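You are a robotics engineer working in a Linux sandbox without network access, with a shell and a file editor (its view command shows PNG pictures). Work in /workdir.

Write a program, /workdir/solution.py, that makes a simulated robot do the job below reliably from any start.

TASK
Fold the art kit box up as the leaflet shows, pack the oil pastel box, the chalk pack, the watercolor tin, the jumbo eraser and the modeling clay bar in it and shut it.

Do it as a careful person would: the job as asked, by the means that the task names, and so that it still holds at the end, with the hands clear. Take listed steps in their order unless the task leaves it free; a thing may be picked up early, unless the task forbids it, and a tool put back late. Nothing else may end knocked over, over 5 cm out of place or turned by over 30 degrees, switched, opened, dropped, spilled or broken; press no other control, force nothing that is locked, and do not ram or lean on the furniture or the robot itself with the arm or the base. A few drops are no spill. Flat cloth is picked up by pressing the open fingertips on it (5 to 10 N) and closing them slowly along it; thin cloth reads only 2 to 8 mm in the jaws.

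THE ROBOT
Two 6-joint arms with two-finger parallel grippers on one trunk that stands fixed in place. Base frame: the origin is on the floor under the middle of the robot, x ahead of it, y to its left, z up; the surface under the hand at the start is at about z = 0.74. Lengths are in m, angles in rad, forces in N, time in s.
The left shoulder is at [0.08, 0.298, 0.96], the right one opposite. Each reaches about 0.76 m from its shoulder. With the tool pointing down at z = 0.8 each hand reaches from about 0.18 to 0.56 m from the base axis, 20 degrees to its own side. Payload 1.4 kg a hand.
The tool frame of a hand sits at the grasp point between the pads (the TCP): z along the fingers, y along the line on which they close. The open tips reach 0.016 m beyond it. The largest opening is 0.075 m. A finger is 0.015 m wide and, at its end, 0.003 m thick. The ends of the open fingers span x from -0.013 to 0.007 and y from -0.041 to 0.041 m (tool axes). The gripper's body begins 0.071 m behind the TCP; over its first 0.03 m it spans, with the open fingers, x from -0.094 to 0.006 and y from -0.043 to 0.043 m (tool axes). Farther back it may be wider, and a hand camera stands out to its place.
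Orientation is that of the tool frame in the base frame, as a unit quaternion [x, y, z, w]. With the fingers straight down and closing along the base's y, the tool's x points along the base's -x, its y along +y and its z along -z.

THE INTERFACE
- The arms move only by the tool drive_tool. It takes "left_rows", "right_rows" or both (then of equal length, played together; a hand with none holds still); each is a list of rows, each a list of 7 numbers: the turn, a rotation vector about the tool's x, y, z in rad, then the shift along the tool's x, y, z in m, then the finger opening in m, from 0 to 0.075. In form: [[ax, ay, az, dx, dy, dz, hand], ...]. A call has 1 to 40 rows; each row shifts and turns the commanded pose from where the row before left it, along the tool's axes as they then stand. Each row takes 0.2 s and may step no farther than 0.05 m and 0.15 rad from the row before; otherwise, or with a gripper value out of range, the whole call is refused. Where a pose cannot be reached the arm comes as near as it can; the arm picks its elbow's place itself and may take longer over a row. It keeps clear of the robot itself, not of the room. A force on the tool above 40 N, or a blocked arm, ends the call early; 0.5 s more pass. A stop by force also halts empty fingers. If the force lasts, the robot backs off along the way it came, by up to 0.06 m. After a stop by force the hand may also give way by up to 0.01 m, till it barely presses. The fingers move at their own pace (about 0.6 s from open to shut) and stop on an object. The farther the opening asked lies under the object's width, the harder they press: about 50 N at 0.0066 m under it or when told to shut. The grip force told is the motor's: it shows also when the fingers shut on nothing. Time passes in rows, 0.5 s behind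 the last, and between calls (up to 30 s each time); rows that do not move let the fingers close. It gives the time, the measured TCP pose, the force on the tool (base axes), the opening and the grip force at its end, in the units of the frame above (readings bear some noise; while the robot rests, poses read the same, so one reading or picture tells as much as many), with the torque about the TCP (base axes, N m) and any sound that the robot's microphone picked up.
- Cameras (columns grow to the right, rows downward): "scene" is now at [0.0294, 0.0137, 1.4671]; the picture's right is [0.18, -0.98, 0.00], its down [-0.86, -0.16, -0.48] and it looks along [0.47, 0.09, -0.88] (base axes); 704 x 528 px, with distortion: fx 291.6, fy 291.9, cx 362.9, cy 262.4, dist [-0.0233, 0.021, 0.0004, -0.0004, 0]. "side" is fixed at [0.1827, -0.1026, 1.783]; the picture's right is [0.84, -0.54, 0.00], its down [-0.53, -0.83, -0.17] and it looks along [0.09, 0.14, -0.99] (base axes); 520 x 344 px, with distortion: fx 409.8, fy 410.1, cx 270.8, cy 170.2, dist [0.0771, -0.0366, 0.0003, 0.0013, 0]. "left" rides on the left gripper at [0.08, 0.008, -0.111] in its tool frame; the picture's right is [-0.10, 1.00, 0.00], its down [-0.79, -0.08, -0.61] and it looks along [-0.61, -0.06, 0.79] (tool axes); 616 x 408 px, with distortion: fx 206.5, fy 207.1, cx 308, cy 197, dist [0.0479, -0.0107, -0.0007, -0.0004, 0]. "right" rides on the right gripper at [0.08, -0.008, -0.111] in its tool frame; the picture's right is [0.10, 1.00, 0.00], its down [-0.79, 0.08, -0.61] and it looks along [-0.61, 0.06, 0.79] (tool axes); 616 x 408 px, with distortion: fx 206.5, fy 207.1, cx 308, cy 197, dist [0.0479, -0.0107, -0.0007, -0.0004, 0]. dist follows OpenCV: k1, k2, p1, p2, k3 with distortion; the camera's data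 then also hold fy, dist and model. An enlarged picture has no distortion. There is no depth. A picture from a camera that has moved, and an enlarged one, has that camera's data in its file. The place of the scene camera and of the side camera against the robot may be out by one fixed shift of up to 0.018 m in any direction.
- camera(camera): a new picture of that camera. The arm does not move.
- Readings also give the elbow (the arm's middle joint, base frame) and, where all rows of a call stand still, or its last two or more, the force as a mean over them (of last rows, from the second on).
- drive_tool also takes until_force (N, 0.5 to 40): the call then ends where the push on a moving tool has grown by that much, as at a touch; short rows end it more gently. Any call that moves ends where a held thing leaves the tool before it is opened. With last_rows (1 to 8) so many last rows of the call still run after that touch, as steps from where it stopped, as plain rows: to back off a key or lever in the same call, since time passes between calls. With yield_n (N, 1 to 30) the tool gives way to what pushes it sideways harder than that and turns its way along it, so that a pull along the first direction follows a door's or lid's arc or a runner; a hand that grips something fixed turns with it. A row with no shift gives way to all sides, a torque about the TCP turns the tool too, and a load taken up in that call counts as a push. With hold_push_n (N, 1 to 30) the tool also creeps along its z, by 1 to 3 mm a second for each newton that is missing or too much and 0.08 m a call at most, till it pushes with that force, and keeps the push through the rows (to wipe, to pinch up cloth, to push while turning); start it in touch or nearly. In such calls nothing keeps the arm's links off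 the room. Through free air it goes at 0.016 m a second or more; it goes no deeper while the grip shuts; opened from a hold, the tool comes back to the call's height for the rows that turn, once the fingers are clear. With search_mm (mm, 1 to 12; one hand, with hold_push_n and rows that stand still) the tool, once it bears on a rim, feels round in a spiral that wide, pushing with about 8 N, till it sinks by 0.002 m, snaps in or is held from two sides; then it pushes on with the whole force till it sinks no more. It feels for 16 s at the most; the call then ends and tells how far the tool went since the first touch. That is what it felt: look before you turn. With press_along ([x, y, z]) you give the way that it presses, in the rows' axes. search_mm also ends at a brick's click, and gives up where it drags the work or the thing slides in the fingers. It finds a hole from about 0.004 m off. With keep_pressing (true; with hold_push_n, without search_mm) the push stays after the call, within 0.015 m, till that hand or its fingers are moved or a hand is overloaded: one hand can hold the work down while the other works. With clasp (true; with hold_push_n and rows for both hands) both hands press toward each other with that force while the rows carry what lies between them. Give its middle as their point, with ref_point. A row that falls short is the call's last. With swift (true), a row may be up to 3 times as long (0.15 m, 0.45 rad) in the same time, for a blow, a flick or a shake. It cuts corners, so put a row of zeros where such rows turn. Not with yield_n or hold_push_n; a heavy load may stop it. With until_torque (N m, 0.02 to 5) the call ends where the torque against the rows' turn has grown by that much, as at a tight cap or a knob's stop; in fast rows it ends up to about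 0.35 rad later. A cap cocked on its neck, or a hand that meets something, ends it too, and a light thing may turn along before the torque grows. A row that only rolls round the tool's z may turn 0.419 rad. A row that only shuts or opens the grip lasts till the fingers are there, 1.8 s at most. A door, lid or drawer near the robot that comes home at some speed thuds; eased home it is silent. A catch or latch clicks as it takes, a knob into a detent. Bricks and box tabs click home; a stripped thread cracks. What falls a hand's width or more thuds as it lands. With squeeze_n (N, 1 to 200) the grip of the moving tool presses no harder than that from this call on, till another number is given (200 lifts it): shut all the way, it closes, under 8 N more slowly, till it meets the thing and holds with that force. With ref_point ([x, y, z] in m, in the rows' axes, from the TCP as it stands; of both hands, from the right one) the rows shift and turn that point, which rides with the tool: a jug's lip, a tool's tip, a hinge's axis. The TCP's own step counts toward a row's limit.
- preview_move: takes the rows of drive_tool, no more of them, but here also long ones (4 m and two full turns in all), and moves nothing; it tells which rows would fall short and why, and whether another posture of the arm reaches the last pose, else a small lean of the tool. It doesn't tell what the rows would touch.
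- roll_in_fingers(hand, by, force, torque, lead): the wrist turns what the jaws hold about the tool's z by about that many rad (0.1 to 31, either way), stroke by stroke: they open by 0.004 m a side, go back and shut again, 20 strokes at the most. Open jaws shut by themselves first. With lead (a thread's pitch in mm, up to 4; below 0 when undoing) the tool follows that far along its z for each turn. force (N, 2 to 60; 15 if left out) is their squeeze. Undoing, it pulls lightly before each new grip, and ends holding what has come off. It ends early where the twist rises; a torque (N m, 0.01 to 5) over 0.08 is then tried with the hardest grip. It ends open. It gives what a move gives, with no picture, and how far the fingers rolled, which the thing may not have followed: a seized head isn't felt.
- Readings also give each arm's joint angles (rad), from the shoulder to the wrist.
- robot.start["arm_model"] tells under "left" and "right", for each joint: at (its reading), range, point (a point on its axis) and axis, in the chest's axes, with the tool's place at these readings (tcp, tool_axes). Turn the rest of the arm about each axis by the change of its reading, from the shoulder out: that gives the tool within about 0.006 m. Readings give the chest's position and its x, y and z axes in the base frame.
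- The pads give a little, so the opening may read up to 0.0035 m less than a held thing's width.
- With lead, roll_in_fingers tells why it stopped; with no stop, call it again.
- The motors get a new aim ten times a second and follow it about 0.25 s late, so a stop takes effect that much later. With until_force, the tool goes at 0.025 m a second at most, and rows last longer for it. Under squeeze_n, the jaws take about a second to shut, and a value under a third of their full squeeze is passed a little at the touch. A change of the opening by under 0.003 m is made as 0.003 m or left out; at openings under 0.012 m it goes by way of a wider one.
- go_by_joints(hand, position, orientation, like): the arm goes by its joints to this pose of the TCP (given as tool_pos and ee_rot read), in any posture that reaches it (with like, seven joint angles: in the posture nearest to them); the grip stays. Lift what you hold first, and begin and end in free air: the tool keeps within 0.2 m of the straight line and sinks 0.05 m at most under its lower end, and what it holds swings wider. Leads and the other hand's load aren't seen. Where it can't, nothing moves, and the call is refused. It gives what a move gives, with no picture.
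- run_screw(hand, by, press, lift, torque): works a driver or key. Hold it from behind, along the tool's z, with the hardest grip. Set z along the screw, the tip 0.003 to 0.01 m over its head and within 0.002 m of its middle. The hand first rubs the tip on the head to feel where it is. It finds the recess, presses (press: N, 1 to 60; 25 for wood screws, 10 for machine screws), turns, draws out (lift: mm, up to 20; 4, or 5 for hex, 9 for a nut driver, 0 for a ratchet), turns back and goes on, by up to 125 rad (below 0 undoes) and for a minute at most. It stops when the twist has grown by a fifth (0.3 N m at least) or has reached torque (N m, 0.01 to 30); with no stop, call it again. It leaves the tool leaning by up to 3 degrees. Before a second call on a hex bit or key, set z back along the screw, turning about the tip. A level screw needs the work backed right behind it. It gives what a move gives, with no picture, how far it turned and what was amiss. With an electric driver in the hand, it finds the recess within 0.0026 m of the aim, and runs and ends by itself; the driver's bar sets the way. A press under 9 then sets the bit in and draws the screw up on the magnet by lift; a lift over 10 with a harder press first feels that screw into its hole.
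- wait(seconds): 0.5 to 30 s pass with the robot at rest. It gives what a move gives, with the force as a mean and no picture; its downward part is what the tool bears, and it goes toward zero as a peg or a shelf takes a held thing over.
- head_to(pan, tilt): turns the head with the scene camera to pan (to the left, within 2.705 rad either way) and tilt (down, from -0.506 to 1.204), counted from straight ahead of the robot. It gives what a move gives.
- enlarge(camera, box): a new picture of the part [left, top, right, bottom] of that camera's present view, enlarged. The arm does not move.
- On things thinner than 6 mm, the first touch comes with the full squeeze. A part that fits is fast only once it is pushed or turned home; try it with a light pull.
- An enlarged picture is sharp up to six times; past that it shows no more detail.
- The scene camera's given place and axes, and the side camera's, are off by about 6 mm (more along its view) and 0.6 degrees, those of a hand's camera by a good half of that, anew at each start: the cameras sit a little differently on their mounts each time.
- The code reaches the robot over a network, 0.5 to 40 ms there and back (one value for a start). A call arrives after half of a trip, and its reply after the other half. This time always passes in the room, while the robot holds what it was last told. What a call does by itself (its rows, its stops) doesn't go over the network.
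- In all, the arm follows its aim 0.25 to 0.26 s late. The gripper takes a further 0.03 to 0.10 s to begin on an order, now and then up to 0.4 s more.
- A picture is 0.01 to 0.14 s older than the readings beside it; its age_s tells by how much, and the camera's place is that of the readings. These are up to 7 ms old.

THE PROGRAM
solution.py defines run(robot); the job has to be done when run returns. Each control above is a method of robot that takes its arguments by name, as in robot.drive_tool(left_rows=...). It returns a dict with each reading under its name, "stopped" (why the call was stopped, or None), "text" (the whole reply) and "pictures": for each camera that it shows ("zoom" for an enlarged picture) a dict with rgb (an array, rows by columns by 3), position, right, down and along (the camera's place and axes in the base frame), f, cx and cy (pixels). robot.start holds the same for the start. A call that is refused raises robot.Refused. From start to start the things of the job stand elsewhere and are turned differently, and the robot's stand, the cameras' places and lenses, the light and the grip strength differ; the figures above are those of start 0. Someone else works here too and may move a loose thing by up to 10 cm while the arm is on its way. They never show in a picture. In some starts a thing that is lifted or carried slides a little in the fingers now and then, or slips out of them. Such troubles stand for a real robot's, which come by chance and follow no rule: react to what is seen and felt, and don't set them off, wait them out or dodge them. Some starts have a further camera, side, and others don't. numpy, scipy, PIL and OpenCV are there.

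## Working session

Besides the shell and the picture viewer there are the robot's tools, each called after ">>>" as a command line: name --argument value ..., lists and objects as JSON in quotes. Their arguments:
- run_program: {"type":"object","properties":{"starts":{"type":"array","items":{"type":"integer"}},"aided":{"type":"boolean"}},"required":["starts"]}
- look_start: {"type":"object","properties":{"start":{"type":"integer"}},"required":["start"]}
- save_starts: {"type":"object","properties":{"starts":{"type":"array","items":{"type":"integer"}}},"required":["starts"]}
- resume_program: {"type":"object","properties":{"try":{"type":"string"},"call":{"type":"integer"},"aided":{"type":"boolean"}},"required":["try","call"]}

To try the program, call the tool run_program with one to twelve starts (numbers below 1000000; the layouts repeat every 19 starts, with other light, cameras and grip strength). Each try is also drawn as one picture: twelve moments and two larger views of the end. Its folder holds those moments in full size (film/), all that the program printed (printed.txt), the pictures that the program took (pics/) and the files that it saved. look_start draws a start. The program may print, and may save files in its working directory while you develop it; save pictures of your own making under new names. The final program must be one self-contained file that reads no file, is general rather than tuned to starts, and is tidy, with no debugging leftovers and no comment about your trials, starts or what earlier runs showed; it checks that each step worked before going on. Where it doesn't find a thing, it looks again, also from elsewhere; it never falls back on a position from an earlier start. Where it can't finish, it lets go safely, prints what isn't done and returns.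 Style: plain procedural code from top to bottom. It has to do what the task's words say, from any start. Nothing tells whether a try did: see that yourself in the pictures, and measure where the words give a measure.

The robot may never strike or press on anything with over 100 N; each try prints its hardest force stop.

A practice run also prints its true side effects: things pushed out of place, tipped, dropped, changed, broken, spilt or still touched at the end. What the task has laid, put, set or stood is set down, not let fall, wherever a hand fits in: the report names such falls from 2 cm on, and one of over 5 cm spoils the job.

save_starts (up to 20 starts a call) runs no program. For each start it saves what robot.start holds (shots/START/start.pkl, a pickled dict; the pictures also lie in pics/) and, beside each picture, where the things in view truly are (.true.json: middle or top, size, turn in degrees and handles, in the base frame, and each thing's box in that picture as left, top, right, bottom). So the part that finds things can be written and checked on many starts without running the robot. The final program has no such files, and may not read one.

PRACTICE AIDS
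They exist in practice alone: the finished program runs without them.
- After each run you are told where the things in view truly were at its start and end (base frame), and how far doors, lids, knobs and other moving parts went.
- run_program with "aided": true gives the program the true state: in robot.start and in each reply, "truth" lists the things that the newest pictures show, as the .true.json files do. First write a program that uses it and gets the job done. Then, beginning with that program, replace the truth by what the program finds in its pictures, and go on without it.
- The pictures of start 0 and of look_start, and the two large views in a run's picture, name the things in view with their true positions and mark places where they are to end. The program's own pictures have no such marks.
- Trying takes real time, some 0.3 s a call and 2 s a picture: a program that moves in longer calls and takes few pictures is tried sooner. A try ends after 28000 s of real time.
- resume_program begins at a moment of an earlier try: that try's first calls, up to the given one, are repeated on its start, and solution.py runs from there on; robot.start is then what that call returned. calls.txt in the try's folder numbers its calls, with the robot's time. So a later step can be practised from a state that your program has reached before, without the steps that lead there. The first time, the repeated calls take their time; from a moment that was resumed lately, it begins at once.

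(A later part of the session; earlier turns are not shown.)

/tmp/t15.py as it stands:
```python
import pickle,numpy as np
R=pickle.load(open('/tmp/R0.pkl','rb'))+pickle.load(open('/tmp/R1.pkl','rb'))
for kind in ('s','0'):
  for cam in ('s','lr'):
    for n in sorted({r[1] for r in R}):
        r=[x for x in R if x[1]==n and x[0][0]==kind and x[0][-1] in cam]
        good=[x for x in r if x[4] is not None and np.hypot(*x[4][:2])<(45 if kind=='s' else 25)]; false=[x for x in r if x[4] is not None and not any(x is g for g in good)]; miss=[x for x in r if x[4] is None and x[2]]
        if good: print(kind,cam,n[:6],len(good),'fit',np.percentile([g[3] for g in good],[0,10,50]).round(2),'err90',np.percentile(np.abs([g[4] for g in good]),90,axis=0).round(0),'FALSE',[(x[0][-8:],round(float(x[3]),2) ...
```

```bash
cd /workdir; cat src/d_see.py
```

```text
# ---------------------------------------------------------------- seeing
# A view is an enlarged picture with the true pose of its camera ('eye'). The box is found in views by
# laying its edges over them. What is fitted is a row of numbers; several rows are tried at once.

CREASES = list(PANELS)[1:]


def nudge(x):
    """Poses for rows of six numbers: a turn in degrees and a shift in mm."""
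    R = Rotation.from_rotvec(np.radians(x[..., :3]).reshape(-1, 3)).as_matrix()
    return pose(R.reshape(x.shape[:-1] + (3, 3)), x[..., 3:] / 1000)


def slid(T, x):
    """The pose T, slid over the table by rows of three numbers: u and v in mm and a turn in degrees."""
    return T @ pose(turn(2, np.radians(x[..., 2])), x[..., :3] * [0.001, 0.001, 0])


def grid(*ranges):
    return np.stack(np.meshgrid(*ranges, indexing='ij'), -1).reshape(-1, len(ranges))


def span(reach, step):
    return np.arange(-reach, reach + step / 2, step)


def camera_pose(picture):
    R = Rotation.from_matrix(np.column_stack([picture[k] for k in ('right', 'down', 'along')]))
    return pose(R.as_matrix(), picture['position'])


def pixels(view, points, eye):
    """Where points of the room lie in a view, as column and row."""
    rays = carry(np.linalg.inv(eye), points)
    return rays[..., :2] / np.maximum(rays[..., 2:], 0.01) * view['f'] + [view['cx'], view['cy']]


def take_view(camera, points):
    """A picture of the part of a camera's field that holds these points of the room."""
    whole = S['lens'][camera]
    eye = true_pose(camera) @ S['mount'][camera] if camera in HANDS else S['mount'][camera]
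    size, spots = whole['size'], pixels(whole, points, eye)
    low = np.clip(spots.min(0) - 8, 0, size * 0.8)
    high = np.clip(spots.max(0) + 8, low + size * 0.2, size)
    view = dict(call('enlarge', camera=camera, box=[int(n) for n in (*low, *high)])['pictures']['zoom'], camera=camera, eye=eye)
    view['light'] = np.log(view['rgb'].mean(2, dtype=np.float32) + 20)
    view['scale'] = view['f'] / np.linalg.norm(np.mean(points, 0) - eye[:3, 3]) / 1000      # pixels for a mm
    if camera in HANDS:
        view['joints'] = joints_under_load(camera)
    return view


def in_picture(view, spots):
    """Which of these pixels are in the view and not hidden by the camera's own gripper."""
    x, y = np.moveaxis((spots - [view['cx'], view['cy']]) / view['f'], -1, 0)
    free = (np.abs(x) > np.minimum(0.2 + y, 0.65)) | (view['camera'] not in HANDS)
    return free & ((spots > 3) & (spots < np.array(view['light'].shape[::-1]) - 3)).all(-1)


def sample(image, spots):
    x, y = np.moveaxis(np.clip(spots - 0.5, 0, np.array(image.shape[::-1]) - 1), -1, 0)
    return map_coordinates(image, [y, x], order=1)


def frames_for(angles):
    """The panels' frames, stacked, for rows of crease angles."""
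    frames = panel_frames(dict(zip(CREASES, np.moveaxis(angles, -1, 0))))
    return np.stack(np.broadcast_arrays(*frames.values()), -3)


def eye_over_panels(box, frames, eye):
    """The camera's place against each panel, as if that lay flat in the blank."""
    return carry(np.linalg.inv(frames), 1000 * carry(np.linalg.inv(box), eye[..., :3, 3])[..., None, :])


def rim_in_sight(box, frames, eye, chosen):
    """Which of the chosen rim points are seen on the box's outline, and which on a cut edge before another panel."""
    eyes = eye_over_panels(box, frames, eye) - CARD / 2 * Z
    inner = eyes[..., 2] > 0
    own, beyond = RIM_PANEL[chosen], RIM_BEYOND[chosen]
    seen, backed = (beyond < 0) | (inner[..., own] != inner[..., beyond]), False
    points = carry(frames[..., own, :, :], RIM[chosen])
    for k in range(len(PANELS)):
        flat = (points - frames[..., k, None, :3, 3]) @ frames[..., k, :3, :3] - CARD / 2 * Z
        e = eyes[..., k, None, :]
        share = flat[..., 2] / (flat[..., 2] - e[..., 2] + 1e-9)
        in_line = (own != k) & (beyond != k) & (share < 1) & (panel_at(flat + share[..., None] * (e - flat)) == k)
        seen, backed = seen & ~(in_line & (share > 0.003)), backed | in_line & (share < -0.003)
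    return seen & ~backed, seen & backed & (beyond < 0)


def rim_pixels(view, box, frames, eye, chosen):
    """Where the chosen rim points lie in a view, on the faces toward the camera, and the way out across the edge."""
    own = RIM_PANEL[chosen]
    inner = eye_over_panels(box, frames, eye)[..., own, 2:] > CARD / 2
    face = RIM[chosen] + np.where(inner, 0.5, -0.5) * CARD * Z
    eye = (np.linalg.inv(box) @ eye)[..., None, :, :]
    spots, ahead = (pixels(view, carry(frames[..., own, :, :], p) / 1000, eye)
                    for p in (face, face + np.cross(Z, RIM_OUT[chosen])))
    return spots, unit((ahead - spots)[..., ::-1] * [-1, 1] + 1e-9) * np.where(inner, 1, -1)


def contrast(view, spots, ways, blur):
    """How well (1 at most) the picture gets darker across these edge points, within about `blur` mm."""
    sigma = max(blur * view['scale'], 0.8)
    if blur not in view:
        view[blur] = cv2.GaussianBlur(view['light'], (0, 0), sigma * 0.7)
    step = sample(view[blur], spots - sigma * ways) - sample(view[blur], spots + sigma * ways)
    return np.clip(step / 0.25, -0.4, 1)


def streak(view, spots, ways, blur):
    """How well (1 at most) a line of any shade runs through these points, within about `blur` mm."""
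    shades = [sample(view['light'], spots + k * max(blur, 3) * view['scale'] * ways) for k in np.linspace(-1, 1, 7)]
    return np.minimum(np.abs(np.diff(shades, axis=0)).sum(0) / 0.6, 1)


def support(view, box, angles, eye, blur, chosen):
    """How well a view bears out each of these boxes, sets of angles or camera poses."""
    frames = frames_for(angles)
    outer, inner = rim_in_sight(box.reshape(-1, 4, 4).mean(0), frames, eye.reshape(-1, 4, 4).mean(0), chosen)
    ever = (outer | inner).reshape(-1, len(chosen)).any(0)
    spots, ways = rim_pixels(view, box, frames, eye, chosen[ever])
    marks = (contrast(view, spots, ways, blur) - 0.3) * outer[..., ever]
    if inner.any():
        marks += (streak(view, spots, ways, blur) - 0.4) * inner[..., ever]
    return (marks * in_picture(view, spots)).sum(-1)


def best_of(rows, score):
    return rows[np.concatenate([score(part) for part in np.array_split(rows, len(rows) // 1000 + 1)]).argmax()]


def edge_misses(view, spots, ways, reach):
    """How far (pixels) beyond these points the picture's edge lies, and whether there is one within `reach` mm."""
    reach = max(reach * view['scale'], 2)
    steps = np.linspace(-reach, reach, 33)
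    drop = sum(side * sample(view['light'], spots[:, None] + (steps[:, None] - side * 0.8) * ways[:, None]
                             + aside * ways[:, None, ::-1] * [1, -1]) for side in (1, -1) for aside in (-1.5, 0, 1.5)) / 3
    best = (np.minimum(drop, 0.3 + drop / 3) * np.exp(-(steps / reach) ** 2)).argmax(1)
    weight = np.maximum(drop, 0) ** 2 * (np.abs(steps - steps[best, None]) < 1.2)
    return weight @ steps / (weight.sum(1) + 1e-9), drop[np.arange(len(best)), best] > 0.05


def settle(views, model, x, mean, spread, reaches):
    """Change x till the edges of model(x) = (box, angles, eyes) lie on those in the views."""
    for reach in reaches:
        box, angles, eyes = model(x + np.r_[[0 * x], np.diag(spread) / 100])
        frames, slopes, misses = frames_for(angles), [], []
        for view, eye in zip(views, eyes):
            seen = np.flatnonzero(rim_in_sight(box[0], frames.reshape(-1, len(PANELS), 4, 4)[0], eye[0], np.arange(len(RIM)))[0])
            spots, ways = rim_pixels(view, box, frames, eye, seen)
            miss, found = edge_misses(view, spots[0], ways[0], reach)
            found &= in_picture(view, spots[0])
            slopes.append(100 * ((spots[1:] - spots[0]) * ways[0]).sum(-1).T[found] / view['scale'])
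            misses.append(miss[found] / view['scale'])
        slopes, misses, change = np.concatenate(slopes), np.concatenate(misses), 0 * x
        for tolerance in np.array([1, 0.5, 0.25, 0.2]) * reach:
            weighted = slopes.T / (1 + ((misses - slopes @ change) / tolerance) ** 2) / 4
            change = np.linalg.solve(weighted @ slopes + np.eye(len(x)), weighted @ misses + (mean - x) / spread)
        x = x + change * spread
    return x


def box_points(*states):
    """Points of the room that the box spans, as it stands and with these other angles."""
    return in_room(np.concatenate([carry(frames_for(angle_row(**state))[RIM_PANEL], RIM) for state in ({}, *states)]))


def angle_row(**other):
    return np.array([(S['angles'] | other)[name] for name in CREASES], float)


def table_view():
    return take_view('scene', grid([0.17, 0.75], [-0.62, 0.42], [S['box'][2, 3]]))


def search_box(views, reach, degrees):
    """Look for the box, folded as it is, within so many mm and degrees of where it was."""
    for blur, every, rows in ((9, 4, grid(span(reach, 12), span(reach, 12), span(degrees, 4))),
                              (3, 2, grid(span(12, 3), span(12, 3), span(4, 1)))):
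        S['box'] = slid(S['box'], best_of(rows, lambda x: sum(
            support(v, slid(S['box'], x), angle_row(), v['eye'], blur, np.arange(0, len(RIM), every)) for v in views)))


def search_angles(views, names):
    """Try these creases through their ranges, a few at a time, with a liking for the angles that are expected."""
    lid = grid(np.arange(0, 100, 6.), np.arange(0, 196, 3.))
    groups = {('front', 'top', 'inner'): np.r_[grid(np.arange(0, 71, 5.), np.arange(0, 91, 10.), [2]), [[90, 82, 97]]],
              ('back', 'lid'): (lid @ [[1, -1], [0, 1]])[np.abs(lid[:, 1] - lid[:, 0] - 47) < 54]}
    groups |= {(name,): grid(np.arange(-44, 112, 4.)) for name in CREASES if not any(name in group for group in groups)}
    for group in [group for group in groups if set(group) & set(names)]:
        now = angle_row()
        rows = np.tile(now, (len(groups[group]) + 1, 1))
        rows[1:, [CREASES.index(name) for name in group]] = groups[group]
        every = 1 + int(np.log10(len(rows)) - 1)
        best = best_of(rows, lambda rows: -np.abs(rows - now).sum(1) / 10 + every * sum(
            support(v, S['box'], rows, v['eye'], 1 + 1.5 * every, np.arange(0, len(RIM), every)) for v in views))
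        S['angles'] = S['angles'] | dict(zip(CREASES, best))


def refine_box(views, names):
    """Fit the box's place and angles closely, and the hand cameras' poses with them, which are returned."""
    def model(x):
        return slid(S['box'], x), x[:, 3:17], [view['eye'] @ nudge(x[:, 17 + 6 * k:23 + 6 * k]) for k, view in enumerate(views)]

    mean = np.r_[0, 0, 0, angle_row(), np.zeros(6 * len(views))]
    creases = np.where(np.isin(CREASES, names), 4, np.where(np.abs(angle_row()) < 0.5, 0.05, 1))
    spread = np.r_[10, 10, 3, creases, [0.05] * 3, [0.3] * 3, ([0.2] * 3 + [1.2] * 3) * len(HANDS)]
    box, angles, eyes = model(settle(views, model, mean, mean, spread, (7, 5, 3.5, 2.5))[None])
    S['box'], S['angles'] = box[0], S['angles'] | dict(zip(CREASES, angles[0]))
    return [eye[0] for eye in eyes]


def match(view):
    """The share of the box's outline that a view bears out."""
    frames = frames_for(angle_row())
    outline = np.flatnonzero(rim_in_sight(S['box'], frames, view['eye'], np.arange(len(RIM)))[0])
    spots, ways = rim_pixels(view, S['box'], frames, view['eye'], outline)
    found = contrast(view, spots, ways, 2)[in_picture(view, spots)] > 0.3
    return found.sum() / max(len(found), 100)


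def locate(views, names, reach, degrees):
    """Find the box in the views of the head and of the parked hands."""
    seen = views[:1] + [dict(view, eye=view['eye'] @ S['skew'][view['camera']]) for view in views[1:]]
    search_box(seen, reach, degrees)
    search_angles(seen, names)
    eyes = refine_box(seen, names)
    skew = {view['camera']: np.linalg.inv(view['eye']) @ eye for view, eye in zip(views[1:], eyes[1:])}
    return dict(match=match(views[0]), box=S['box'], angles=S['angles'], skew=skew)


def look(names=(), expected={}):
    """From the parked hands and the head, see where the box is and how far these creases are folded."""
    points = box_points(expected)
    travel({h: parked(h) for h in HANDS})
    views = [take_view(camera, np.r_[points - 0.02, points + 0.02]) for camera in ('scene', *HANDS)]
    before = dict(match=0.55, box=S['box'], angles=S['angles'] | expected, skew=S['skew'])
    S.update(before)
    fits = [before, locate(views, names, 24, 8)]
    if fits[1]['match'] < 0.84:
        S.update(before)
        fits.append(locate([table_view(), *views[1:]], CREASES, 144, 44))
    S.update(max(fits, key=lambda fit: fit['match']))
    if S['match'] == before['match']:
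        raise Trouble('the box is not to be seen')


def find_leaflet(view):
    """The leaflet's foot is the straight line beyond the blank that is bright behind and dark in front."""
    def steps(rows, ys):
        foot = carry(slid(S['box'], rows)[:, None], grid([0], ys, [0.005]))
        spots = pixels(view, foot, view['eye'])
        return contrast(view, spots, np.array([0, 1]), 6) * in_picture(view, spots) * (panel_at(in_box(foot + 0.008 * U)) < 0)

    turned = np.degrees(np.arctan2(S['box'][1, 0], S['box'][0, 0]))
    rows = grid(np.arange(130, 400, 3.), [0], span(40, 2))
    rows = np.c_[heading(rows[:, 2:] - turned)[:, :2] * rows[:, :1], rows[:, 2] - turned]
    row = best_of(rows, lambda rows: steps(rows, span(0.25, 0.01)).sum(1))
    ys = span(0.5, 0.01)
    runs = label(median_filter(steps(row[None], ys)[0], 9) > 0.3)[0]
    ys = ys[runs == np.bincount(runs, runs > 0).argmax()]
    S['leaflet'], S['leaflet width'] = slid(S['box'], row) @ pose(np.eye(3), ys.mean() * V), np.ptp(ys) + 0.02


# ---------------------------------------------------------------- calibrating

def view_stops(hand, tips, points, count):
    """Unlike postures, with the fingertips at one of these places, from which a hand's camera sees the points."""
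    tilts = [-Z] + [swing(t, -Z, heading(a)) for t in (18, 36) for a in range(0, 360, 45)]
    R = np.array([axes(z, heading(a)) for z in tilts for a in range(0, 360, 30)])
    T = pose(R, tips[:, None] - R @ TIP).reshape(-1, 4, 4)
    q = joints_for(hand, T)
    c = balls(hand, q, 0)
    rays = carry(np.linalg.inv(T @ S['mount'][hand])[:, None], points)
    x, y = np.moveaxis(rays[..., :2] / np.maximum(rays[..., 2:], 0.01), -1, 0)
    sight = ((np.abs(x) < 1.4) & (y > -0.9) & (np.abs(x) > 0.2 + y) & (y < 0.4)).mean(1)
    sight *= (margin(q) > 0.12) & (room_around(c) > 0.045) & (c[..., 2] - RADII > TABLE + 0.07).all(1)
    good = sight >= min(0.45, sight.max())
    T, q = T[good], q[good] * [3, 3, 2, 2, 2, 1]
    apart, chosen = cdist(q, q), [sight[good].argmax()]
    while len(chosen) < count:
        chosen.append(apart[chosen].min(0).argmax())
    return [dict(parked(hand), T=T[k]) for k in sorted(chosen, key=lambda k: q[k, 5])]


def fit_calibration(views):
    """Find the joints' errors, the cameras' mounts and the blank's place from these views of the flat blank."""
    def model(x):
        arms = dict(zip(HANDS, np.moveaxis(x[:, 9:45].reshape(-1, 2, 3, 6), 0, 2)))
        mounts = {h: S['mount'][h] @ nudge(arms[h][2]) for h in HANDS} | {'scene': S['mount']['scene'] @ nudge(x[:, 3:9])}
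        eyes = []
        for k, view in enumerate(views):
            eye, h = mounts[view['camera']], view['camera']
            if h in HANDS:
                q = view['joints']
                eye = tool_at(h, q + np.radians(arms[h][0] + arms[h][1] * weight_torques(h, q))) @ eye
            eyes.append(eye @ nudge(x[:, 45 + 6 * k:51 + 6 * k]))
        return slid(S['box'], x), angle_row(), eyes

    mean = np.r_[np.zeros(9), np.tile(np.r_[np.zeros(6), np.degrees(SAG), np.zeros(6)], 2), np.zeros(6 * len(views))]
    arm = [2] * 6 + [0.01, 0.05, 0.05, 0.15, 0.15, 0.1] + [0.35] * 3 + [3] * 3
    spread = np.r_[30, 30, 3, [0.6] * 3, [12] * 3, arm, arm, ([0.06] * 3 + [0.3] * 3) * len(views)]
    x, tries = mean.copy(), grid(span(10, 1.25), span(10, 1.25), span(5, 2.5), [0], [0], span(20, 20))
    for k, eye in enumerate(model(mean[None])[2]):
        if views[k]['camera'] in HANDS:
            x[45 + 6 * k:51 + 6 * k] = best_of(tries, lambda rows: support(
                views[k], S['box'], angle_row(), eye @ nudge(rows), 5, np.arange(0, len(RIM), 3)))
    x = settle(views, model, x, mean, spread, (12, 12, 8, 6, 4, 3, 2.5, 2.5))
    box, _, eyes = model(x[None])
    S['box'], S['mount']['scene'] = box[0], S['mount']['scene'] @ nudge(x[3:9])
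    for h, (offset, sag, mount) in zip(HANDS, x[9:45].reshape(2, 3, 6)):
        S['offset'][h], S['sag'][h], S['mount'][h] = np.radians(offset), np.radians(sag), S['mount'][h] @ nudge(mount)
    return x, eyes


def calibrate():
    """Find the flat blank and the leaflet, and learn from the blank how the arms and cameras truly stand."""
    travel({h: parked(h) for h in HANDS})
    call('head_to', pan=-0.15, tilt=1.12)
    S['mount']['scene'] = camera_pose(call('camera', camera='scene')['pictures']['scene'])
    for _ in range(3):
        table = table_view()
        search_box([table], 240, 60)
        find_leaflet(table)
        views = [take_view(camera, box_points()) for camera in ('scene', *HANDS)]
        for hand in HANDS:
            for p in view_stops(hand, in_room(grid([-100, 0, 90], [-220, -110, 0, 110], [90, 150])), box_points()[RIM_BEYOND < 0][::8], 9):
                travel({hand: p})
                views.append(take_view(hand, box_points()))
            travel({hand: parked(hand)})
        before, table = S['box'], table_view()
        search_box([table], 144, 44)
        if np.all(np.array(distance(before, S['box'])) < [0.007, 0.04]):
            break
    S['dev'] = fit_calibration(views)[0]
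    find_leaflet(dict(table, eye=S['mount']['scene']))
    for h in HANDS:
        S['aim'][h]['T'] = true_pose(h)


def begin(robot):
    S.update(robot=robot, reading=robot.start, told={}, aim={}, slip={}, box=pose(np.eye(3), [0.42, -0.12, TABLE]),
             angles=dict.fromkeys(PANELS, 0), offset=dict.fromkeys(HANDS, np.zeros(6)), sag=dict.fromkeys(HANDS, SAG),
             floor=dict.fromkeys(HANDS, 0), skew=dict.fromkeys(HANDS, np.eye(4)), supplies={}, packed=set(), failures=0, dice=np.random.default_rng(0))
    S['lens'] = {camera: dict(f=p['f'], cx=p['cx'], cy=p['cy'], size=np.array(p['rgb'].shape[1::-1]))
                 for camera, p in robot.start['pictures'].items()}
    S['mount'] = {h: np.linalg.inv(read_pose(h)) @ camera_pose(robot.start['pictures'][h]) for h in HANDS}
    for h in HANDS:
        start_from_reading(h)
```

```bash
cd /workdir; cat src/e_fold.py
```

```text
# ---------------------------------------------------------------- folding

def pad(point, out, along, lean, slant, yaw=0, w=75, force=(0, 0, 0), other=(0, 0, 0)):
    """The pad of the finger on the side `out` at a point. The tool's x lies about along `along`;
    the wrist leans by `lean` toward `out` and by `slant` toward `along`."""
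    out, along = swing(yaw, out, along), swing(yaw, along, -out)
    down = swing(slant, -Z, -along)
    R = axes(swing(lean, down, -out), swing(slant, along, -Z))
    return stop(point, R, w, force, np.sign(R[:, 1] @ out), other)


def press_on(hand, spot, R, force):
    """Set the shut fingers gently on a spot and lean on it."""
    spot = spot + S['floor'][hand] * Z
    move(hand, *[stop(spot + z * Z, R) for z in (9, 6.5, 4, 1.5, -1)], stop(spot, R, force=force))
    return lambda f: stop(spot, R, force=f)


def plan_stroke(after, ways, spots, force, step=30, sweeps=()):
    """Of these ways (cost, hand, stops) take the best, while the other hand holds the box on one of the spots.
    `after` holds the angles that the creases should keep."""
    cost, hand, stops, spot, R, gap = choose(ways, spots, force, box_cloud(*[S['angles'] | a for a in ({}, *sweeps)]))
    return dict(cost=cost, hand=hand, stops=stops, spot=spot, R=R, force=force, step=step, after=after)


def make_stroke(hand, stops, spot, R, force, step, **_):
    holder = OTHER[hand]
    print('plan', round(_['cost'], 2), hand, ints(in_box(carry(stops['near'][0]['T'], TIP))), (S['box'][:3, :3].T @ stops['near'][0]['T'][:3, [0, 2]]).T.round(2).tolist(), spot, R[:, [0, 2]].T.round(2).tolist())
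    travel({hand: stops['near'][0], holder: stop(spot + 12 * Z, R)})
    hold = press_on(holder, spot, R, force * Z)
    if 'land' in stops:
        move(hand, *stops['land'], step=3)
    if 'feel' in stops:
        move(hand, *stops['feel'], rest=1); st('feel', [hand])
        off = np.clip(fingertip(hand)[2] - S['floor'][hand], -8, 8)
        S['floor'][hand] += off / 2
        stops = {stage: [dict(p, T=raised(p, off)['T']) for p in path] for stage, path in stops.items()}
    go({hand: stops['push'], holder: [hold(force * Z), hold(force)]}, step); st('push')
    move(hand, *stops['fold'], step=step); st('fold')
    if 'seat' in stops:
        for p in stops['seat']:
            move(hand, p, step=8, rest=3); st('seat')
    go({hand: stops['leave'], holder: [hold(force * [0.5, 0.5, 1]), hold(force * Z)]})
    move(holder, hold(0 * Z), raised(hold(0 * Z), 10)); st('off')


def lift_ways(out, hinge, length, places, radial, tangential, top):
    """Ways to catch the edge of a flat panel with the tip of a pad and bend it up by `top` degrees."""
    def stops(hand, along, place, slant):
        def at(angle, force=(0, 0, 0), off=0, up=0):
            point = (hinge + off) * out + place * np.cross(Z, out) + length * swing(angle, out)
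            return pad(point + (up + S['floor'][hand]) * Z, out, along, 6, slant, 12 * np.sign(slant), 75, force)

        def pushing(angle, share=1):
            return at(angle, share * (min(0.2 + angle / 18, 1) * tangential * swing(angle + 90, out)
                                      - radial * swing(angle, out)))

        return dict(near=[at(0, off=9, up=12)], land=[at(0, off=9, up=-1.5)], feel=[at(0, -5 * Z, off=9)],
                    push=[at(0, -2 * Z, off=3, up=-1), at(0, -2 * Z - radial * out, up=-1)],
                    fold=[pushing(a) for a in np.linspace(0, top, 8)[1:]],
                    leave=[pushing(0.7 * top, 0.4), at(top / 2), at(top / 2, off=10)])

    return [(abs(slant - 4) / 25 + abs(place) / 100, hand, stops(hand, s * np.cross(Z, out), place, slant))
            for hand in HANDS for s in (1, -1) for place in places for slant in (8, 15, -8)]


def side_stops(hand, out, along, v, slant, now):
    """A pad catches the edge of a side wall, which stands at `now` degrees, and presses it nearly flat on the floor."""
    edge = 52.6
    height = edge * np.sin(np.radians(now))
    depth = min(height, 12)

    def at(angle, force=(0, 0, 0), off=0, up=0, w=75):
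        radius = edge - (depth + 2) * (angle > 90)
        point = (SIDE_U + off) * out + v * V + radius * swing(angle, out) - depth * (angle <= 90) * Z
        return pad(point + (up + S['floor'][hand]) * Z, out, along, 6, slant, 12 * np.sign(slant), w, force)

    def pushing(angle, radial, tangential):
        force = tangential * swing(angle + 90, out) - radial * swing(angle, out)
        return at(angle, force, up=2 * (angle > 90), w=np.interp(angle, [75, 120], [75, 34]))

    down = 2 * Z * (height <= depth)
    return dict(near=[at(now, off=9, up=12)], land=[at(now, off=9, up=-1.5)],
                push=[at(now, -down, off=3, up=-1), at(now, -down / 2 - 5 * out, up=-1)],
                fold=[pushing(a, np.clip(5 / np.tan(np.radians(a)), 1.5, 8), min(1 + (a - now) / 4, 5.3))
                      for a in np.r_[now + 8:124:12]]
                + [pushing(133, 2, 6.5), pushing(141, 3, 11), pushing(149, 3, 15)] + [pushing(156, 3, 17)] * 35,
                leave=[pushing(135, 1, 5), pushing(110, 0, 2), at(80, w=40), at(80, off=12, up=5, w=40)])


def floor_spots(out, depths, widths=(-30, 0, 30)):
    """Spots on the box's floor, so far toward `out`; the farther, the better."""
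    return [(*(d * out + w * np.cross(Z, out) + CARD * Z), (max(depths) - d) / 200 + abs(w) / 100)
            for d in depths for w in widths]


def plan_side(side):
    out, now = U if side == 'far' else -U, S['angles'][side]
    if now < 6:
        return plan_stroke({side: 14}, lift_ways(out, SIDE_U, 52.6, (-35, 0, 35), 9.5, 5.5, 42),
                           floor_spots(out, (-20, 5, 30)), 5.5 * out - 18 * Z)
    ways = [(abs(slant - 4) / 25 + abs(v) / 100, hand, side_stops(hand, out, along, v, slant, now))
            for hand in HANDS for along in (V, -V) for v in (-35, 0, 35) for slant in (8, 16, 24, -8, -16)]
    return plan_stroke({side: 86, side + ' front': -28, side + ' back': -28}, ways, floor_spots(out, (-70, -45, -20)), 3 * out - 14 * Z)


def ear_stops(out, end, along, lean, slant, roll):
    """The outer finger sweeps the ear in, the inner one takes over, and both pinch it against its wall."""
    R = axes(swing(lean, swing(slant, -Z, -along), -out), swing(roll, swing(slant, along, -Z), out))
    middle = 103 + 12 * np.tan(np.radians(lean))
    lead = 5 + 20 * np.tan(np.radians(45 - slant)) if along @ end > 0 else 6

    def at(u, v, z, w, push=0, angle=0):
        return stop(u * out + (v + lead) * end + z * Z, R, w, push * swing(angle, -out, -end))

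    return dict(near=[at(126, 126, 65, 70)], push=[at(126, 126, 20, 70), at(100, 128, 18, 60)],
                fold=[at(84, 130, 18, 56, 1), at(68, 126, 18, 46, 1.2, 25), at(56, 112, 20, 38, 1.2, 55),
                      at(50, 82, 24, 38, 1.2, 90), at(54, 112, 24, 42), at(62, 140, 24, 50), at(118, 140, 26, 66),
                      at(116, 116, 28, 70, 1, 60), at(113, 92, 32, 72, 1.5, 80),
                      at(112, 75, 32, 68, 1.5, 90), at(middle, 58, 31, 55, 1.2, 90),
                      at(middle, 48, 30, 35, 0.6, 90)] + [at(middle, 48, 30, 17)] * 3,
                leave=[at(middle, 58, 30, 55), at(111, 80, 32, 70), at(112, 102, 34, 72), at(112, 106, 78, 72)])


def plan_ear(ear):
    out, end = U if 'far' in ear else -U, V if 'front' in ear else -V
    ways = [(max(5 - lean, 0) / 10 + max(lean - 5, 0) / 20 + abs(roll) / 25 + abs(tilt - (30 if s > 0 else 10)) / 20, hand,
             ear_stops(out, end, s * end, lean, s * tilt, roll))
            for hand in HANDS for s in (1, -1) for lean in (0, -8, 8, -16, 16) for tilt in (25, 15, 35, 5, -5)
            for roll in (0, -15, 15)]
    spots = [(*(u * out + v * end + CARD * Z), np.hypot(u, v) / 150) for u in (-50, 0) for v in (-50, -10)]
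    return plan_stroke({ear: 83}, ways, spots, -12 * Z, 15)


def inner_wall(u, front, top, inner, radius):
    """A point on the inner wall, so far from its crease."""
    return (u * U + FRONT_V * V + CARD / 2 * Z + WALL * swing(front, V) + 6.4 * swing(front + top, V)
            + radius * swing(front + top + inner, V))


def crease_stops(hand, along, u, slant):
    """The jaws slip over the inner wall; one fingertip holds the front wall down while they bend its top crease."""
    _, v, z = inner_wall(u, *[S['angles'][name] for name in ('front', 'top', 'inner')], 50.2) - FRONT_V * V
    now, length = np.degrees(np.arctan2(z, v)), np.hypot(v, z)

    def edge(angle, depth, lean, w, radial=0, tangential=0, off=0):
        point = u * U + (FRONT_V + off) * V + length * swing(angle, V) - depth * swing(lean, Z, V)
        force = tangential * swing(angle + 90, V) - radial * swing(angle, V)
        return pad(point + S['floor'][hand] * Z, V, along, lean, slant, 0, w, force)

    def wall(angle, radius, lean, w, down=0, up=0):
        point = u * U + FRONT_V * V + radius * swing(angle, V) + (CARD + up + S['floor'][hand]) * Z
        return pad(point, -V, along, -lean, slant, 0, w, -down * Z)

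    return dict(near=[edge(now, -2, 6, 60, off=10)], land=[edge(now, 12, 6, 60, off=10)],
                push=[edge(now, 12, 6, 60, off=3), edge(now, 12, 6, 60, 3)],
                fold=[edge(now + 12, 12, 14, 60, 4, 2.5), edge(now / 2 + 38, 14, 14, 60, 2, 2.7), edge(62, 14, 10, 56, 1, 2.7)]
                + [edge(80, 14, 6, 50, 0.5, 2.7)] * 8 + [edge(55, 18, 20, 50, 0, 1), edge(29, 22, 38, 50)]
                + [wall(53, 42, 38, 42), wall(37, 42, 37, 34, 1), wall(27, 42, 28, 30, 4), wall(14, 42, 13, 26, 7),
                   wall(0, 43, 0, 22, 10), wall(0, 48, 0, 11, 10)] + [wall(0, 53, 0, 0, 9)] * 3 + [wall(0, 53, -22, 0, 9)] * 8,
                leave=[wall(0, 53, 0, 0, 5), wall(0, 48, 4, 25, 2), wall(0, 42, 8, 55, up=8), wall(0, 42, 8, 55, up=85)])


def raise_stops(hand, along, u, slant):
    """A pad against the creased top of the front wall stands that wall up."""
    now = [S['angles'][name] for name in ('front', 'top', 'inner')]
    outside = max(inner_wall(u, *now, r)[1] for r in (0, 53)) + 10

    def at(v, z, force=(0, 0, 0)):
        return pad([u, v, z + S['floor'][hand]], V, along, 5, slant, 0, 75, force)

    def pushing(angle, inward):
        _, v, z = inner_wall(u, angle, 0, 0, -6.4)
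        return at(v + 1.5 + 15 / np.tan(np.radians(angle)) * (angle > 85), max(z - 17, 3), max(2 - angle / 30, 0) * Z - inward * V)

    first = max(now[0] + 8, 22)
    low = max(WALL * np.sin(np.radians(first)) - 15.5, 3)
    return dict(near=[at(outside, 45)], push=[at(outside, low), at(outside - 15, low, -V)],
                fold=[pushing(first, 5), pushing(first, 9), pushing(first, 9)]
                + [pushing(a, np.interp(a, [40, 70], [9, 6.5])) for a in np.linspace(first, 82, 7)[1:]],
                leave=[pushing(62, 3), pushing(45, 0), at(146, 40), at(150, 100)])


def roll_stops(hand, along, u, slant):
    """The outer finger stands the front wall up and backs it; the inner one takes the inner wall over and down."""
    def at(v, z, lean, w, push=0, other=(0, 0), down=0):
        return pad([u, v, z + S['floor'][hand]], V, along, lean, slant, 0, w, [0, -push, -down], [0, *other])

    free = at(105, 27, 0, 34)
    return dict(near=[at(180, 58, 50, 54)], push=[at(180, 33, 50, 54), at(164, 33, 50, 54)],
                fold=[at(135, 32, 50, 54, 0, (-1.5, -0.3)), at(110, 31, 50, 54, 0, (-2, -1.5)),
                      at(93, 29, 51, 54, 5, (-1.5, -1.5)), at(93, 29, 41, 53, 4, (-0.5, -4)),
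                      at(93, 28, 31, 52, 2.5, (0, -6.5)), at(93, 27, 18, 47, 3, (3, -8.5)),
                      at(93, 26, 3, 38, 7, (5, -8)), at(100, 25, -14, 34, 9, (7.5, -7)),
                      at(99, 25, -14, 22, 9, (8, -7)), at(94, 25, -12, 8, 1, down=8), at(94, 25, -12, 8, 1, down=8)],
                seat=[at(97, 25, -17, 12, 1, down=10), at(100, 26, -21, 15, 1, down=12), at(103, 27, -25, 18, 1, down=14), at(105, 27, -25, 22, 1, down=14), at(106, 27, -25, 26, 1, down=8)],
                leave=[at(107, 27, -15, 32), free, raised(free, 55), raised(free, 90)])


def plan_front(_):
    def ways(stops, slants):
        return [(abs(slant) / 20 + abs(u) / 60, hand, stops(hand, along, u, slant))
                for hand in HANDS for along in (U, -U) for u in (-25, 0, 25) for slant in slants]

    front, top = S['angles']['front'], S['angles']['top']
    if on_panel('inner', (0, 201))[2] < 13:
        return plan_stroke(dict(front=10, top=4, inner=3), lift_ways(V, FRONT_V, 109.7, (-25, 0, 25), 9, 3, 44),
                           floor_spots(V, (-20, 5, 30)), 5 * V - 18 * Z)
    if top < 30:
        return plan_stroke(dict(front=10, top=54, inner=3), ways(crease_stops, (0, 8, -8, 16, -16)),
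                           floor_spots(V, (-50, -25, 0)), 2 * V - 16 * Z, 15)
    if front < 30:
        return plan_stroke(dict(front=43, top=55, inner=3), ways(raise_stops, (0, 10, -10, 20, -20)),
                           floor_spots(V, (-60, -40, -20)), 3 * V - 18 * Z, 15)
    return plan_stroke(dict.fromkeys(('far', 'near', 'far front', 'near front', 'front'), 90) | dict(top=82, inner=97),
                       ways(roll_stops, (0, 10, -10, 20, -20)),
                       floor_spots(V, (-65, -45)), 2 * V - 18 * Z, 15)


def on_panel(name, point, **angles):
    """Where a point (u, v) of the flat blank has gone, with these creases at other angles than now."""
    return carry(panel_frames(S['angles'] | angles)[name], [*point, CARD / 2])


def lid_stops(hand, along, u, slant, lean):
    """A pad goes under the flap and bends the lid up; then the jaws take the flap and draw the back wall after it."""
    def at(back, lid, w=75, push=0, pull=0, off=0, depth=26):
        angle = back + lid
        leaning = np.interp(angle, [20, 64, 90], [lean, 27, 4])
        edge = on_panel('flap', (u, -361.7), back=back, lid=lid)
        point = edge - depth * swing(max(angle, 90 - leaning), -V) - (1.5 + off) * swing(leaning, V)
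        point[2] = max(point[2], 10) + S['floor'][hand]
        return pad(point, -V, along, leaning, slant, 0, w, push * swing(angle + 90, -V) + pull * swing(angle, -V))

    now = S['angles']['back'], S['angles']['lid']
    return dict(near=[at(*now, off=22, depth=-20)], push=[at(*now, off=22), at(*now, off=5)],
                fold=[at(*state, push=1.2) for state in np.linspace([now[0], now[1] + 8, 75], [8, 56, 30], 7)]
                + [at(8, 56, 0, 1)] * 4 + [at(*state, 0, 1, 8) for state in np.linspace([14, 52], [66, 24], 5)]
                + [at(66, 24, 0, 1, 8)] * 12,
                leave=[at(50, 26, 0, 0.3, 1), at(32, 28, 0)] + [at(32, 28, 50, off=22)] * 2 + [at(32, 28, 50, off=22, depth=-25)])


def behind_lid(u, back, lid, along_lid, off=0):
    """A point behind the lid's outer face, so far from its hinge."""
    return on_panel('lid', (u, -144.8 - along_lid), back=back, lid=lid) - (1.5 + off) * swing(back + lid + 90, -V)


def back_stops(hand, along, u, slant, lean):
    """The shut fingers push the lid upright, come in low behind it, wedge the back wall up and press it home."""
    def at(v, z, push=0):
        return pad([u, v, z + S['floor'][hand]], -V, along, lean, slant, 0, 0, push * V)

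    def on_lid(*place, push=0):
        return at(*behind_lid(u, *place)[1:], push)

    now = S['angles']['back'], S['angles']['lid']
    low = np.clip(WALL * np.sin(np.radians(now[0])) - 5, 8, 16)
    return dict(near=[on_lid(*now, 240, 30)], push=[on_lid(*now, 195, 30), on_lid(*now, 190, 10)],
                fold=[on_lid(*place, push=0.6) for place in ((32, 35, 190), (44, 46, 185), (46, 42, 125))]
                + [at(-155, 75, 0.6), at(-163, low + 6, 0.6), at(-150, low, 1), at(-135, low, 2), at(-120, low + 6, 4),
                   at(-108, 30, 5.5), at(-100, 36, 6.5)] + [at(-93, 40, 8.5)] * 32,
                leave=[at(-110, 34, 4), at(-150, 30), at(-205, 60), at(-250, 130)])


def plan_back(_):
    spots = floor_spots(-V, (-55, -35, -10, 20))
    if on_panel('flap', (0, -361.7))[2] < 18:
        return plan_stroke(dict(back=4, lid=5), lift_ways(-V, FRONT_V, 270, (-40, 0, 40), 5, 1.3, 36), spots, -2 * V - 16 * Z)
    if S['angles']['back'] < 13:
        ways = [(abs(slant) / 20 + abs(u) / 100 + (50 - lean) / 20, hand, lid_stops(hand, along, u, slant, lean))
                for hand in HANDS for along in (U, -U) for u in (-40, 0, 40) for slant in (0, 12, -12, 24, -24)
                for lean in (50, 40, 30)]
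        return plan_stroke(dict(back=30, lid=27), ways, floor_spots(-V, (-5, 15, 40)), -22 * Z, sweeps=[dict(back=80, lid=12)])
    ways = [(abs(slant) / 20 + abs(u) / 60 + abs(45 - lean) / 10, hand, back_stops(hand, along, u, slant, lean))
            for hand in HANDS for along in (U, -U) for u in (-30, 0, 30) for slant in (0, 12, -12, 24, -24)
            for lean in (45, 38)]
    return plan_stroke(dict(back=42, lid=27), ways, spots, -3 * V - 20 * Z, sweeps=[dict(back=91, lid=a) for a in (0, 22)])


def lid_axes(**angles):
    """The direction from the lid's hinge to its flap, and the normal of its inner face."""
    frame = panel_frames(S['angles'] | angles)['lid']
    return -frame[:3, 1], frame[:3, 2]


def wing_bend_stops(side, tilt, facing, first, last):
    """The jaws take a wing by its top corner and turn it about its crease."""
    out, (up, inward) = U if side == 'far' else -U, lid_axes()
    root = on_panel('lid', (107 * out[0], -276 + tilt / 4))

    def at(tool, wing, w, back=0):
        along = swing(tool, out, inward)
        R = axes(-swing(tilt, up, along), facing * swing(tilt, along, -up))
        return stop(root + (27 - tilt / 15) * swing(wing, out, inward) - back * R[:, 2], R, w)

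    now = S['angles'][side + ' wing']
    first = max(first, now)
    return dict(near=[at(first, now, 50, 50)], push=[at(first, now, 50), at(first, now, 50)],
                fold=[at(first, (first + now) / 2, 20)] + [at(first, first, 0)] * 3
                + [at(a, a, 0) for a in np.linspace(first, last, 9)[1:]] + [at(last, last, 0)] * 10,
                leave=[at(a, a, 0) for a in np.linspace(last, 70, 4)] + [at(70, 70, 36)] * 2 + [at(70, 70, 36, 55)])


def wing_press_stops(side, tilt, facing):
    """One finger goes behind the lid; the other pushes the wing over and presses it flat against the lid."""
    out, (up, inward) = U if side == 'far' else -U, lid_axes()
    root = on_panel('lid', (107 * out[0], -279 + tilt / 4))
    R = axes(-swing(tilt, up, out), facing * swing(tilt, out, -up))

    def at(beyond, over, w, push=0, lift=0):
        return stop(root + (beyond + 6) * out + over * inward + lift * up, R, w, -push * out, np.sign(R[:, 1] @ inward))

    return dict(near=[at(38, 30, 52, lift=45)], push=[at(38, 30, 52), at(20, 30, 52)],
                fold=[at(0, 32, 46, 2.8), at(-14, 30, 36, 5.5), at(-24, 24, 26, 5), at(-28, 12, 12, 2)] + [at(-28, 5, 0)] * 15,
                leave=[at(-26, 25, 30), at(-10, 48, 60), at(10, 55, 70), at(25, 55, 70, lift=45)])


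def flap_stops(along, u, slant, low):
    """The jaws take the flap and turn it about its crease, while the lid leans back to `low` degrees."""
    back, lid, now = (S['angles'][name] for name in ('back', 'lid', 'flap'))

    def at(flap, w, away=0):
        give = max(back + lid - low, 0) * np.clip((flap - now) / 55, 0, 1) / 2
        angles = dict(back=back - give, lid=lid - give, flap=flap)
        frame = panel_frames(S['angles'] | angles)['flap']
        R = axes(swing(slant, frame[:3, 1], -along), swing(slant, along, frame[:3, 1]))
        return stop(on_panel('flap', (u, -339), **angles) - away * R[:, 2], R, w)

    return dict(near=[at(now, 60, 50)], push=[at(now, 60), at(now, 60)],
                fold=[at(now, 0)] * 4 + [at(a, 0) for a in np.linspace(now, 118, 7)[1:]] + [at(118, 0)] * 12,
                leave=[at(85, 0), at(58, 0), at(58, 50), at(58, 50), at(58, 50, 50)])


def plan_wing(wing):
    side, spots = wing.split()[0], floor_spots(-V, (-10, 20, 50), (-50, 0, 50))
    if S['angles']['back'] < 30:
        return plan_back('back')
    if S['angles'][wing] < 55:
        ways = [(first / 60 + (130 - last) / 20, hand, wing_bend_stops(side, tilt, facing, first, last))
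                for hand in HANDS for tilt, facing in ((0, -1), (15, -1), (30, -1), (45, 1), (60, 1))
                for first in (0, 20, 40) for last in (130, 120)]
        return plan_stroke({wing: 70, 'back': S['angles']['back']}, ways, spots, -20 * Z, 20)
    ways = [(0, hand, wing_press_stops(side, tilt, facing))
            for hand in HANDS for tilt, facing in ((0, -1), (15, -1), (30, -1), (35, 1), (45, 1), (60, 1))]
    return plan_stroke({wing: 100, 'back': S['angles']['back']}, ways, spots, (2 if side == 'far' else -2) * U - 20 * Z, 20)


def plan_flap(_):
    ways = [(abs(slant) / 20 + abs(u) / 50 + (low - 20) / 20, hand, flap_stops(along, u, slant, low))
            for hand in HANDS for along in (U, -U) for u in (-40, 0, 40) for slant in (0, 15, -15) for low in (50, 35, 20)]
    tops = [(*SUPPLIES[name]['slot'], CARD + SUPPLIES[name]['size'][2], 0) for name in S['packed'] if SUPPLIES[name]['squeeze'] > 10]
    return plan_stroke(dict(back=12, lid=24, flap=62), ways, tops or floor_spots(-V, (-50, -20, 10), (-50, 0, 50)), -(9 if tops else 12) * Z, 20)


def shut_stops(hand, along, u, slant):
    """The upper finger bears on the lid near its hinge, which keeps the back wall up; the lower one ends behind that wall."""
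    def at(back, lid, along_lid, push=0, off=0, lean=45, backing=0):
        point = behind_lid(u, back, lid, along_lid, off + 3) + S['floor'][hand] * Z
        return pad(point, V, along, -lean, slant, 0, 52, push * swing(back + lid + 90, -V), backing * V)

    back, lid = S['angles']['back'], S['angles']['lid']
    return dict(near=[at(back, lid, 235, off=25)], push=[at(back, lid, 175, off=25), at(back, lid, 170, off=5)],
                fold=[at(b, a, d, f) for b, a, d, f in ((30, 35, 165, 0.4), (48, 47, 160, 0.6), (52, 44, 100, 0.8), (58, 42, 40, 2),
                                                        (74, 44, 40, 3), (90, 48, 40, 4.2), (90, 58, 40, 5))],
                back=[at(90, 58, 40, 3, backing=2), at(90, 58, 40, 3, backing=4), at(90, 60, 40, 4, backing=7),
                      at(90, 69, 40, 6.5, lean=41, backing=7), at(90, 80, 40, 7.5, lean=36, backing=7)], down=[at(90, 90, 40, 8, lean=25)],
                leave=[at(90, 90, 40, 0, lean=25), at(90, 90, 40, off=50, lean=25)])


def tuck_stops(hand, along, u, slant):
    """A fingertip backs the front wall, then pushes the flap in behind it and presses the lid down."""
    def at(point, force=(0, 0, 0), lean=48):
        return pad(np.add(point, S['floor'][hand] * Z), V, along, lean, slant, 0, 0, force)

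    def on_flap(lid, flap, push=0, off=0):
        outward = -swing(180 + lid + flap, -V)
        point = on_panel('flap', (u, -317.5 - 28), back=90, lid=lid, flap=flap) + (3 + off) * outward
        return at(point, -push * outward)

    now = S['angles']['flap']
    return dict(near=[at([u, 115, 70])], back=[at([u, 115, 35]), at([u, 97, 35]), at([u, 95, 35], -1.5 * V)],
                over=[at([u, 140, 45]), at([u, 155, 100]), at([u, 130, 160]), on_flap(60, now, off=12)],
                fold=[on_flap(60, now + 10, 2), on_flap(60, 85, 5.5), on_flap(61, 104, 7), on_flap(70, 106, 7), on_flap(80, 106, 7)],
                off=[on_flap(80, 100, 4), at([u, 105, 72]), at([u, 105, 115], lean=30), at([u, 65, 115], lean=20)],
                press=[at([u, 65, 85], lean=20), at([u, 65, 60], -4 * Z, 20), at([u, 65, 56], -7 * Z, 20)],
                leave=[at([u, 65, 58], lean=20), at([u, 65, 120], lean=20)])


def plan_shut(_):
    options = [(abs(slant) / 20 + abs(u) / 40, along, u, slant) for along in (U, -U) for u in (-20, 0, 20) for slant in (0, 12, -12, 24, -24)]
    right, left = (reachable([(cost, hand, stops(hand, *rest)) for cost, *rest in options])[0]
                   for hand, stops in (('right', shut_stops), ('left', tuck_stops)))
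    return dict(cost=right[0] + left[0], right=right[2], left=left[2], after=dict(back=89, lid=92, flap=87))


def shut(right, left, **_):
    for w in (right, left): print('plan', ints(in_box(carry(w['fold'][0]['T'], TIP))), (S['box'][:3, :3].T @ w['fold'][0]['T'][:3, [0, 2]]).T.round(2).tolist())
    travel({'right': right['near'][0], 'left': left['near'][0]})
    go({'right': right['push'], 'left': left['back']}, 15); st('push')
    move('right', *right['fold'], step=15, rest=2); st('lid')
    move('left', *left['over']); st('over')
    for p, q in zip(left['fold'], right['back']):
        go({'left': [p], 'right': [q]}, 8, rest=2); st('tuck')
    go({'left': left['off'], 'right': right['down']}, 12); st('off')
    move('left', *left['press'], step=5, rest=15); st('press')
    go({'left': left['leave'], 'right': right['leave']}, 15); st('leave')
```

```bash
cd /workdir; nproc; free -g | head -2; python3 /tmp/t15.py | cut -c1-330; cat dev/ld.py | head -40
```

```text
2
               total        used        free      shared  buff/cache   available
Mem:               3           0           3           0           0           3
s s chalk  15 fit [0.55 0.59 0.7 ] err90 [23. 25. 35.] FALSE [('s2s', 0.83)] 1 miss [('s10s', 0.48), ('s11s', 0.48), ('s18s', 0.48)] 3
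s s jumbo  7 fit [0.61 0.62 0.79] err90 [ 9. 30. 24.] FALSE [('s0s', 0.78), ('s1s', 0.77), ('s3s', 0.84), ('s4s', 0.76)] 12 miss [] 0
s s modeli 11 fit [0.57 0.61 0.85] err90 [13. 24. 12.] FALSE [('s0s', 0.72), ('s2s', 0.58), ('s3s', 0.7), ('s5s', 0.72)] 8 miss [] 0
s s oil pa 16 fit [0.53 0.57 0.7 ] err90 [15. 30. 25.] FALSE [] 0 miss [('s5s', 0.46), ('s10s', 0.46), ('s12s', 0.45)] 3
s s waterc 18 fit [0.58 0.6  0.62] err90 [13. 26. 26.] FALSE [] 0 miss [('s3s', 0.4)] 1
s lr chalk  6 fit [0.54 0.65 0.81] err90 [19. 14. 28.] FALSE [] 0 miss [('s13l', 0.21)] 1
s lr jumbo  14 fit [0.55 0.57 0.77] err90 [16. 21. 27.] FALSE [('s16l', 0.67)] 1 miss [] 0
s lr modeli 14 fit [0.5 0.6 0.8] err90 [14. 20. 12.] FALSE [] 0 miss [('s12l', 0.47)] 1
s lr oil pa 3 fit [0.59 0.61 0.66] err90 [23. 25.  4.] FALSE [] 0 miss [('s3l', 0.48), ('s10l', 0.35), ('s17l', 0.29)] 3
s lr waterc 10 fit [0.53 0.58 0.75] err90 [17. 19. 21.] FALSE [] 0 miss [] 0
0 s chalk  41 fit [0.6  0.84 0.96] err90 [3. 3. 7.] FALSE [('rt15:46s', 0.84), ('rt15:75s', 0.56), ('rt18:69s', 0.56), ('rt9:119s', 0.7)] 8 miss [] 0
0 s jumbo  24 fit [0.6  0.8  0.95] err90 [7. 3. 9.] FALSE [('art4:46s', 0.76), ('art4:48s', 0.75), ('art4:69s', 0.77), ('art4:71s', 0.79)] 22 miss [] 0
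0 s modeli 33 fit [0.56 0.72 0.92] err90 [5. 4. 9.] FALSE [('rt15:46s', 0.78), ('rt18:69s', 0.79), ('art9:96s', 0.72), ('rt9:119s', 0.72)] 14 miss [] 0
0 s oil pa 39 fit [0.5  0.54 0.68] err90 [ 5. 10. 21.] FALSE [('rt15:46s', 0.94)] 1 miss [('rt6:111s', 0.5)] 1
0 s waterc 45 fit [0.63 0.64 0.81] err90 [ 4.  4. 13.] FALSE [('rt15:46s', 0.75)] 1 miss [('rt15:75s', 0.17), ('rt15:88s', 0.17), ('rt15:54s', 0.2)] 3
0 lr chalk  12 fit [0.68 0.68 0.95] err90 [7. 4. 6.] FALSE [('rt15:53l', 0.7), ('rt18:53l', 0.71), ('rt18:83l', 0.62), ('rt18:68l', 0.66)] 4 miss [] 0
0 lr jumbo  21 fit [0.71 0.78 0.91] err90 [ 5.  7. 12.] FALSE [] 0 miss [] 0
0 lr modeli 13 fit [0.52 0.75 0.9 ] err90 [5. 4. 4.] FALSE [('art6:58r', 0.87), ('rt18:56l', 0.71), ('art6:65l', 0.75), ('rt15:67r', 0.5)] 4 miss [] 0
0 lr oil pa 5 fit [0.74 0.77 0.93] err90 [4. 8. 2.] FALSE [] 0 miss [('rt15:72l', 0.44), ('rt15:51l', 0.2), ('rt15:87l', 0.25)] 3
0 lr waterc 27 fit [0.59 0.7  0.81] err90 [7. 6. 8.] FALSE [] 0 miss [] 0
# load the src files with a start-9 calibration, for offline planning
import sys, numpy as np
exec(''.join(open(f'/workdir/src/{n}.py').read() for n in ('a_arm', 'b_box', 'c_move', 'd_see', 'e_fold', 'f_pack', 'g_main')))
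np.set_printoptions(precision=2, suppress=True, linewidth=200)
def ints(a): return '[' + ' '.join(f'{x:.0f}' for x in a) + ']'
S['offset'] = {h: np.zeros(6) for h in HANDS}
S['sag'] = {h: np.radians([0, 0.1, 0.1, 0.5, 0, 0]) for h in HANDS}
S['packed'] = set(); S['supplies'] = {}; S['leaflet'] = pose(np.eye(3), [0.9, 0, 0.74]); S['leaflet width'] = 0.4
S['failures'] = 0; S['dice'] = np.random.default_rng(0)
S['floor'] = {'left': 0, 'right': 0}
def place(x, y, a): S['box'] = pose(turn(2, np.radians(a)), [x, y, 0.74])
DONE = {'far': 90, 'near': 90, 'far front': 90, 'near front': 90, 'far back': 83, 'near back': 83, 'front': 90, 'top': 82, 'inner': 98}
S['angles'] = {n: 0 for n in PANELS} | DONE
import pickle, time, copy, glob
def load_views(d):
    V = pickle.load(open(d + '/views.pkl', 'rb'))
    for v in V:
        v['rgb'] = cv2.imdecode(v['png'], 1); v['light'] = np.log(v['rgb'].mean(2, dtype=np.float32) + 20)
    return V
def load_log(d): return pickle.load(open(d + '/log.pkl', 'rb'))
def drawn(v, box, row, eye, w=None):
    fr = frames_for(row); seen = np.flatnonzero(np.any(rim_in_sight(box, fr, eye, np.arange(len(RIM))), 0)); sp, ways = rim_pixels(v, box, fr, eye, seen)
    c = contrast(v, sp, ways, 2); ok = in_picture(v, sp); im = cv2.resize(v['rgb'], None, fx=2, fy=2, interpolation=cv2.INTER_CUBIC)
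    for p, k in zip(sp[ok], c[ok]): cv2.circle(im, (int(p[0] * 2), int(p[1] * 2)), 2, (0, 255, 0) if k > 0.3 else (255, 0, 0), -1)
    return im
sys.path.insert(0, '/workdir/dev'); from viz import montage
```

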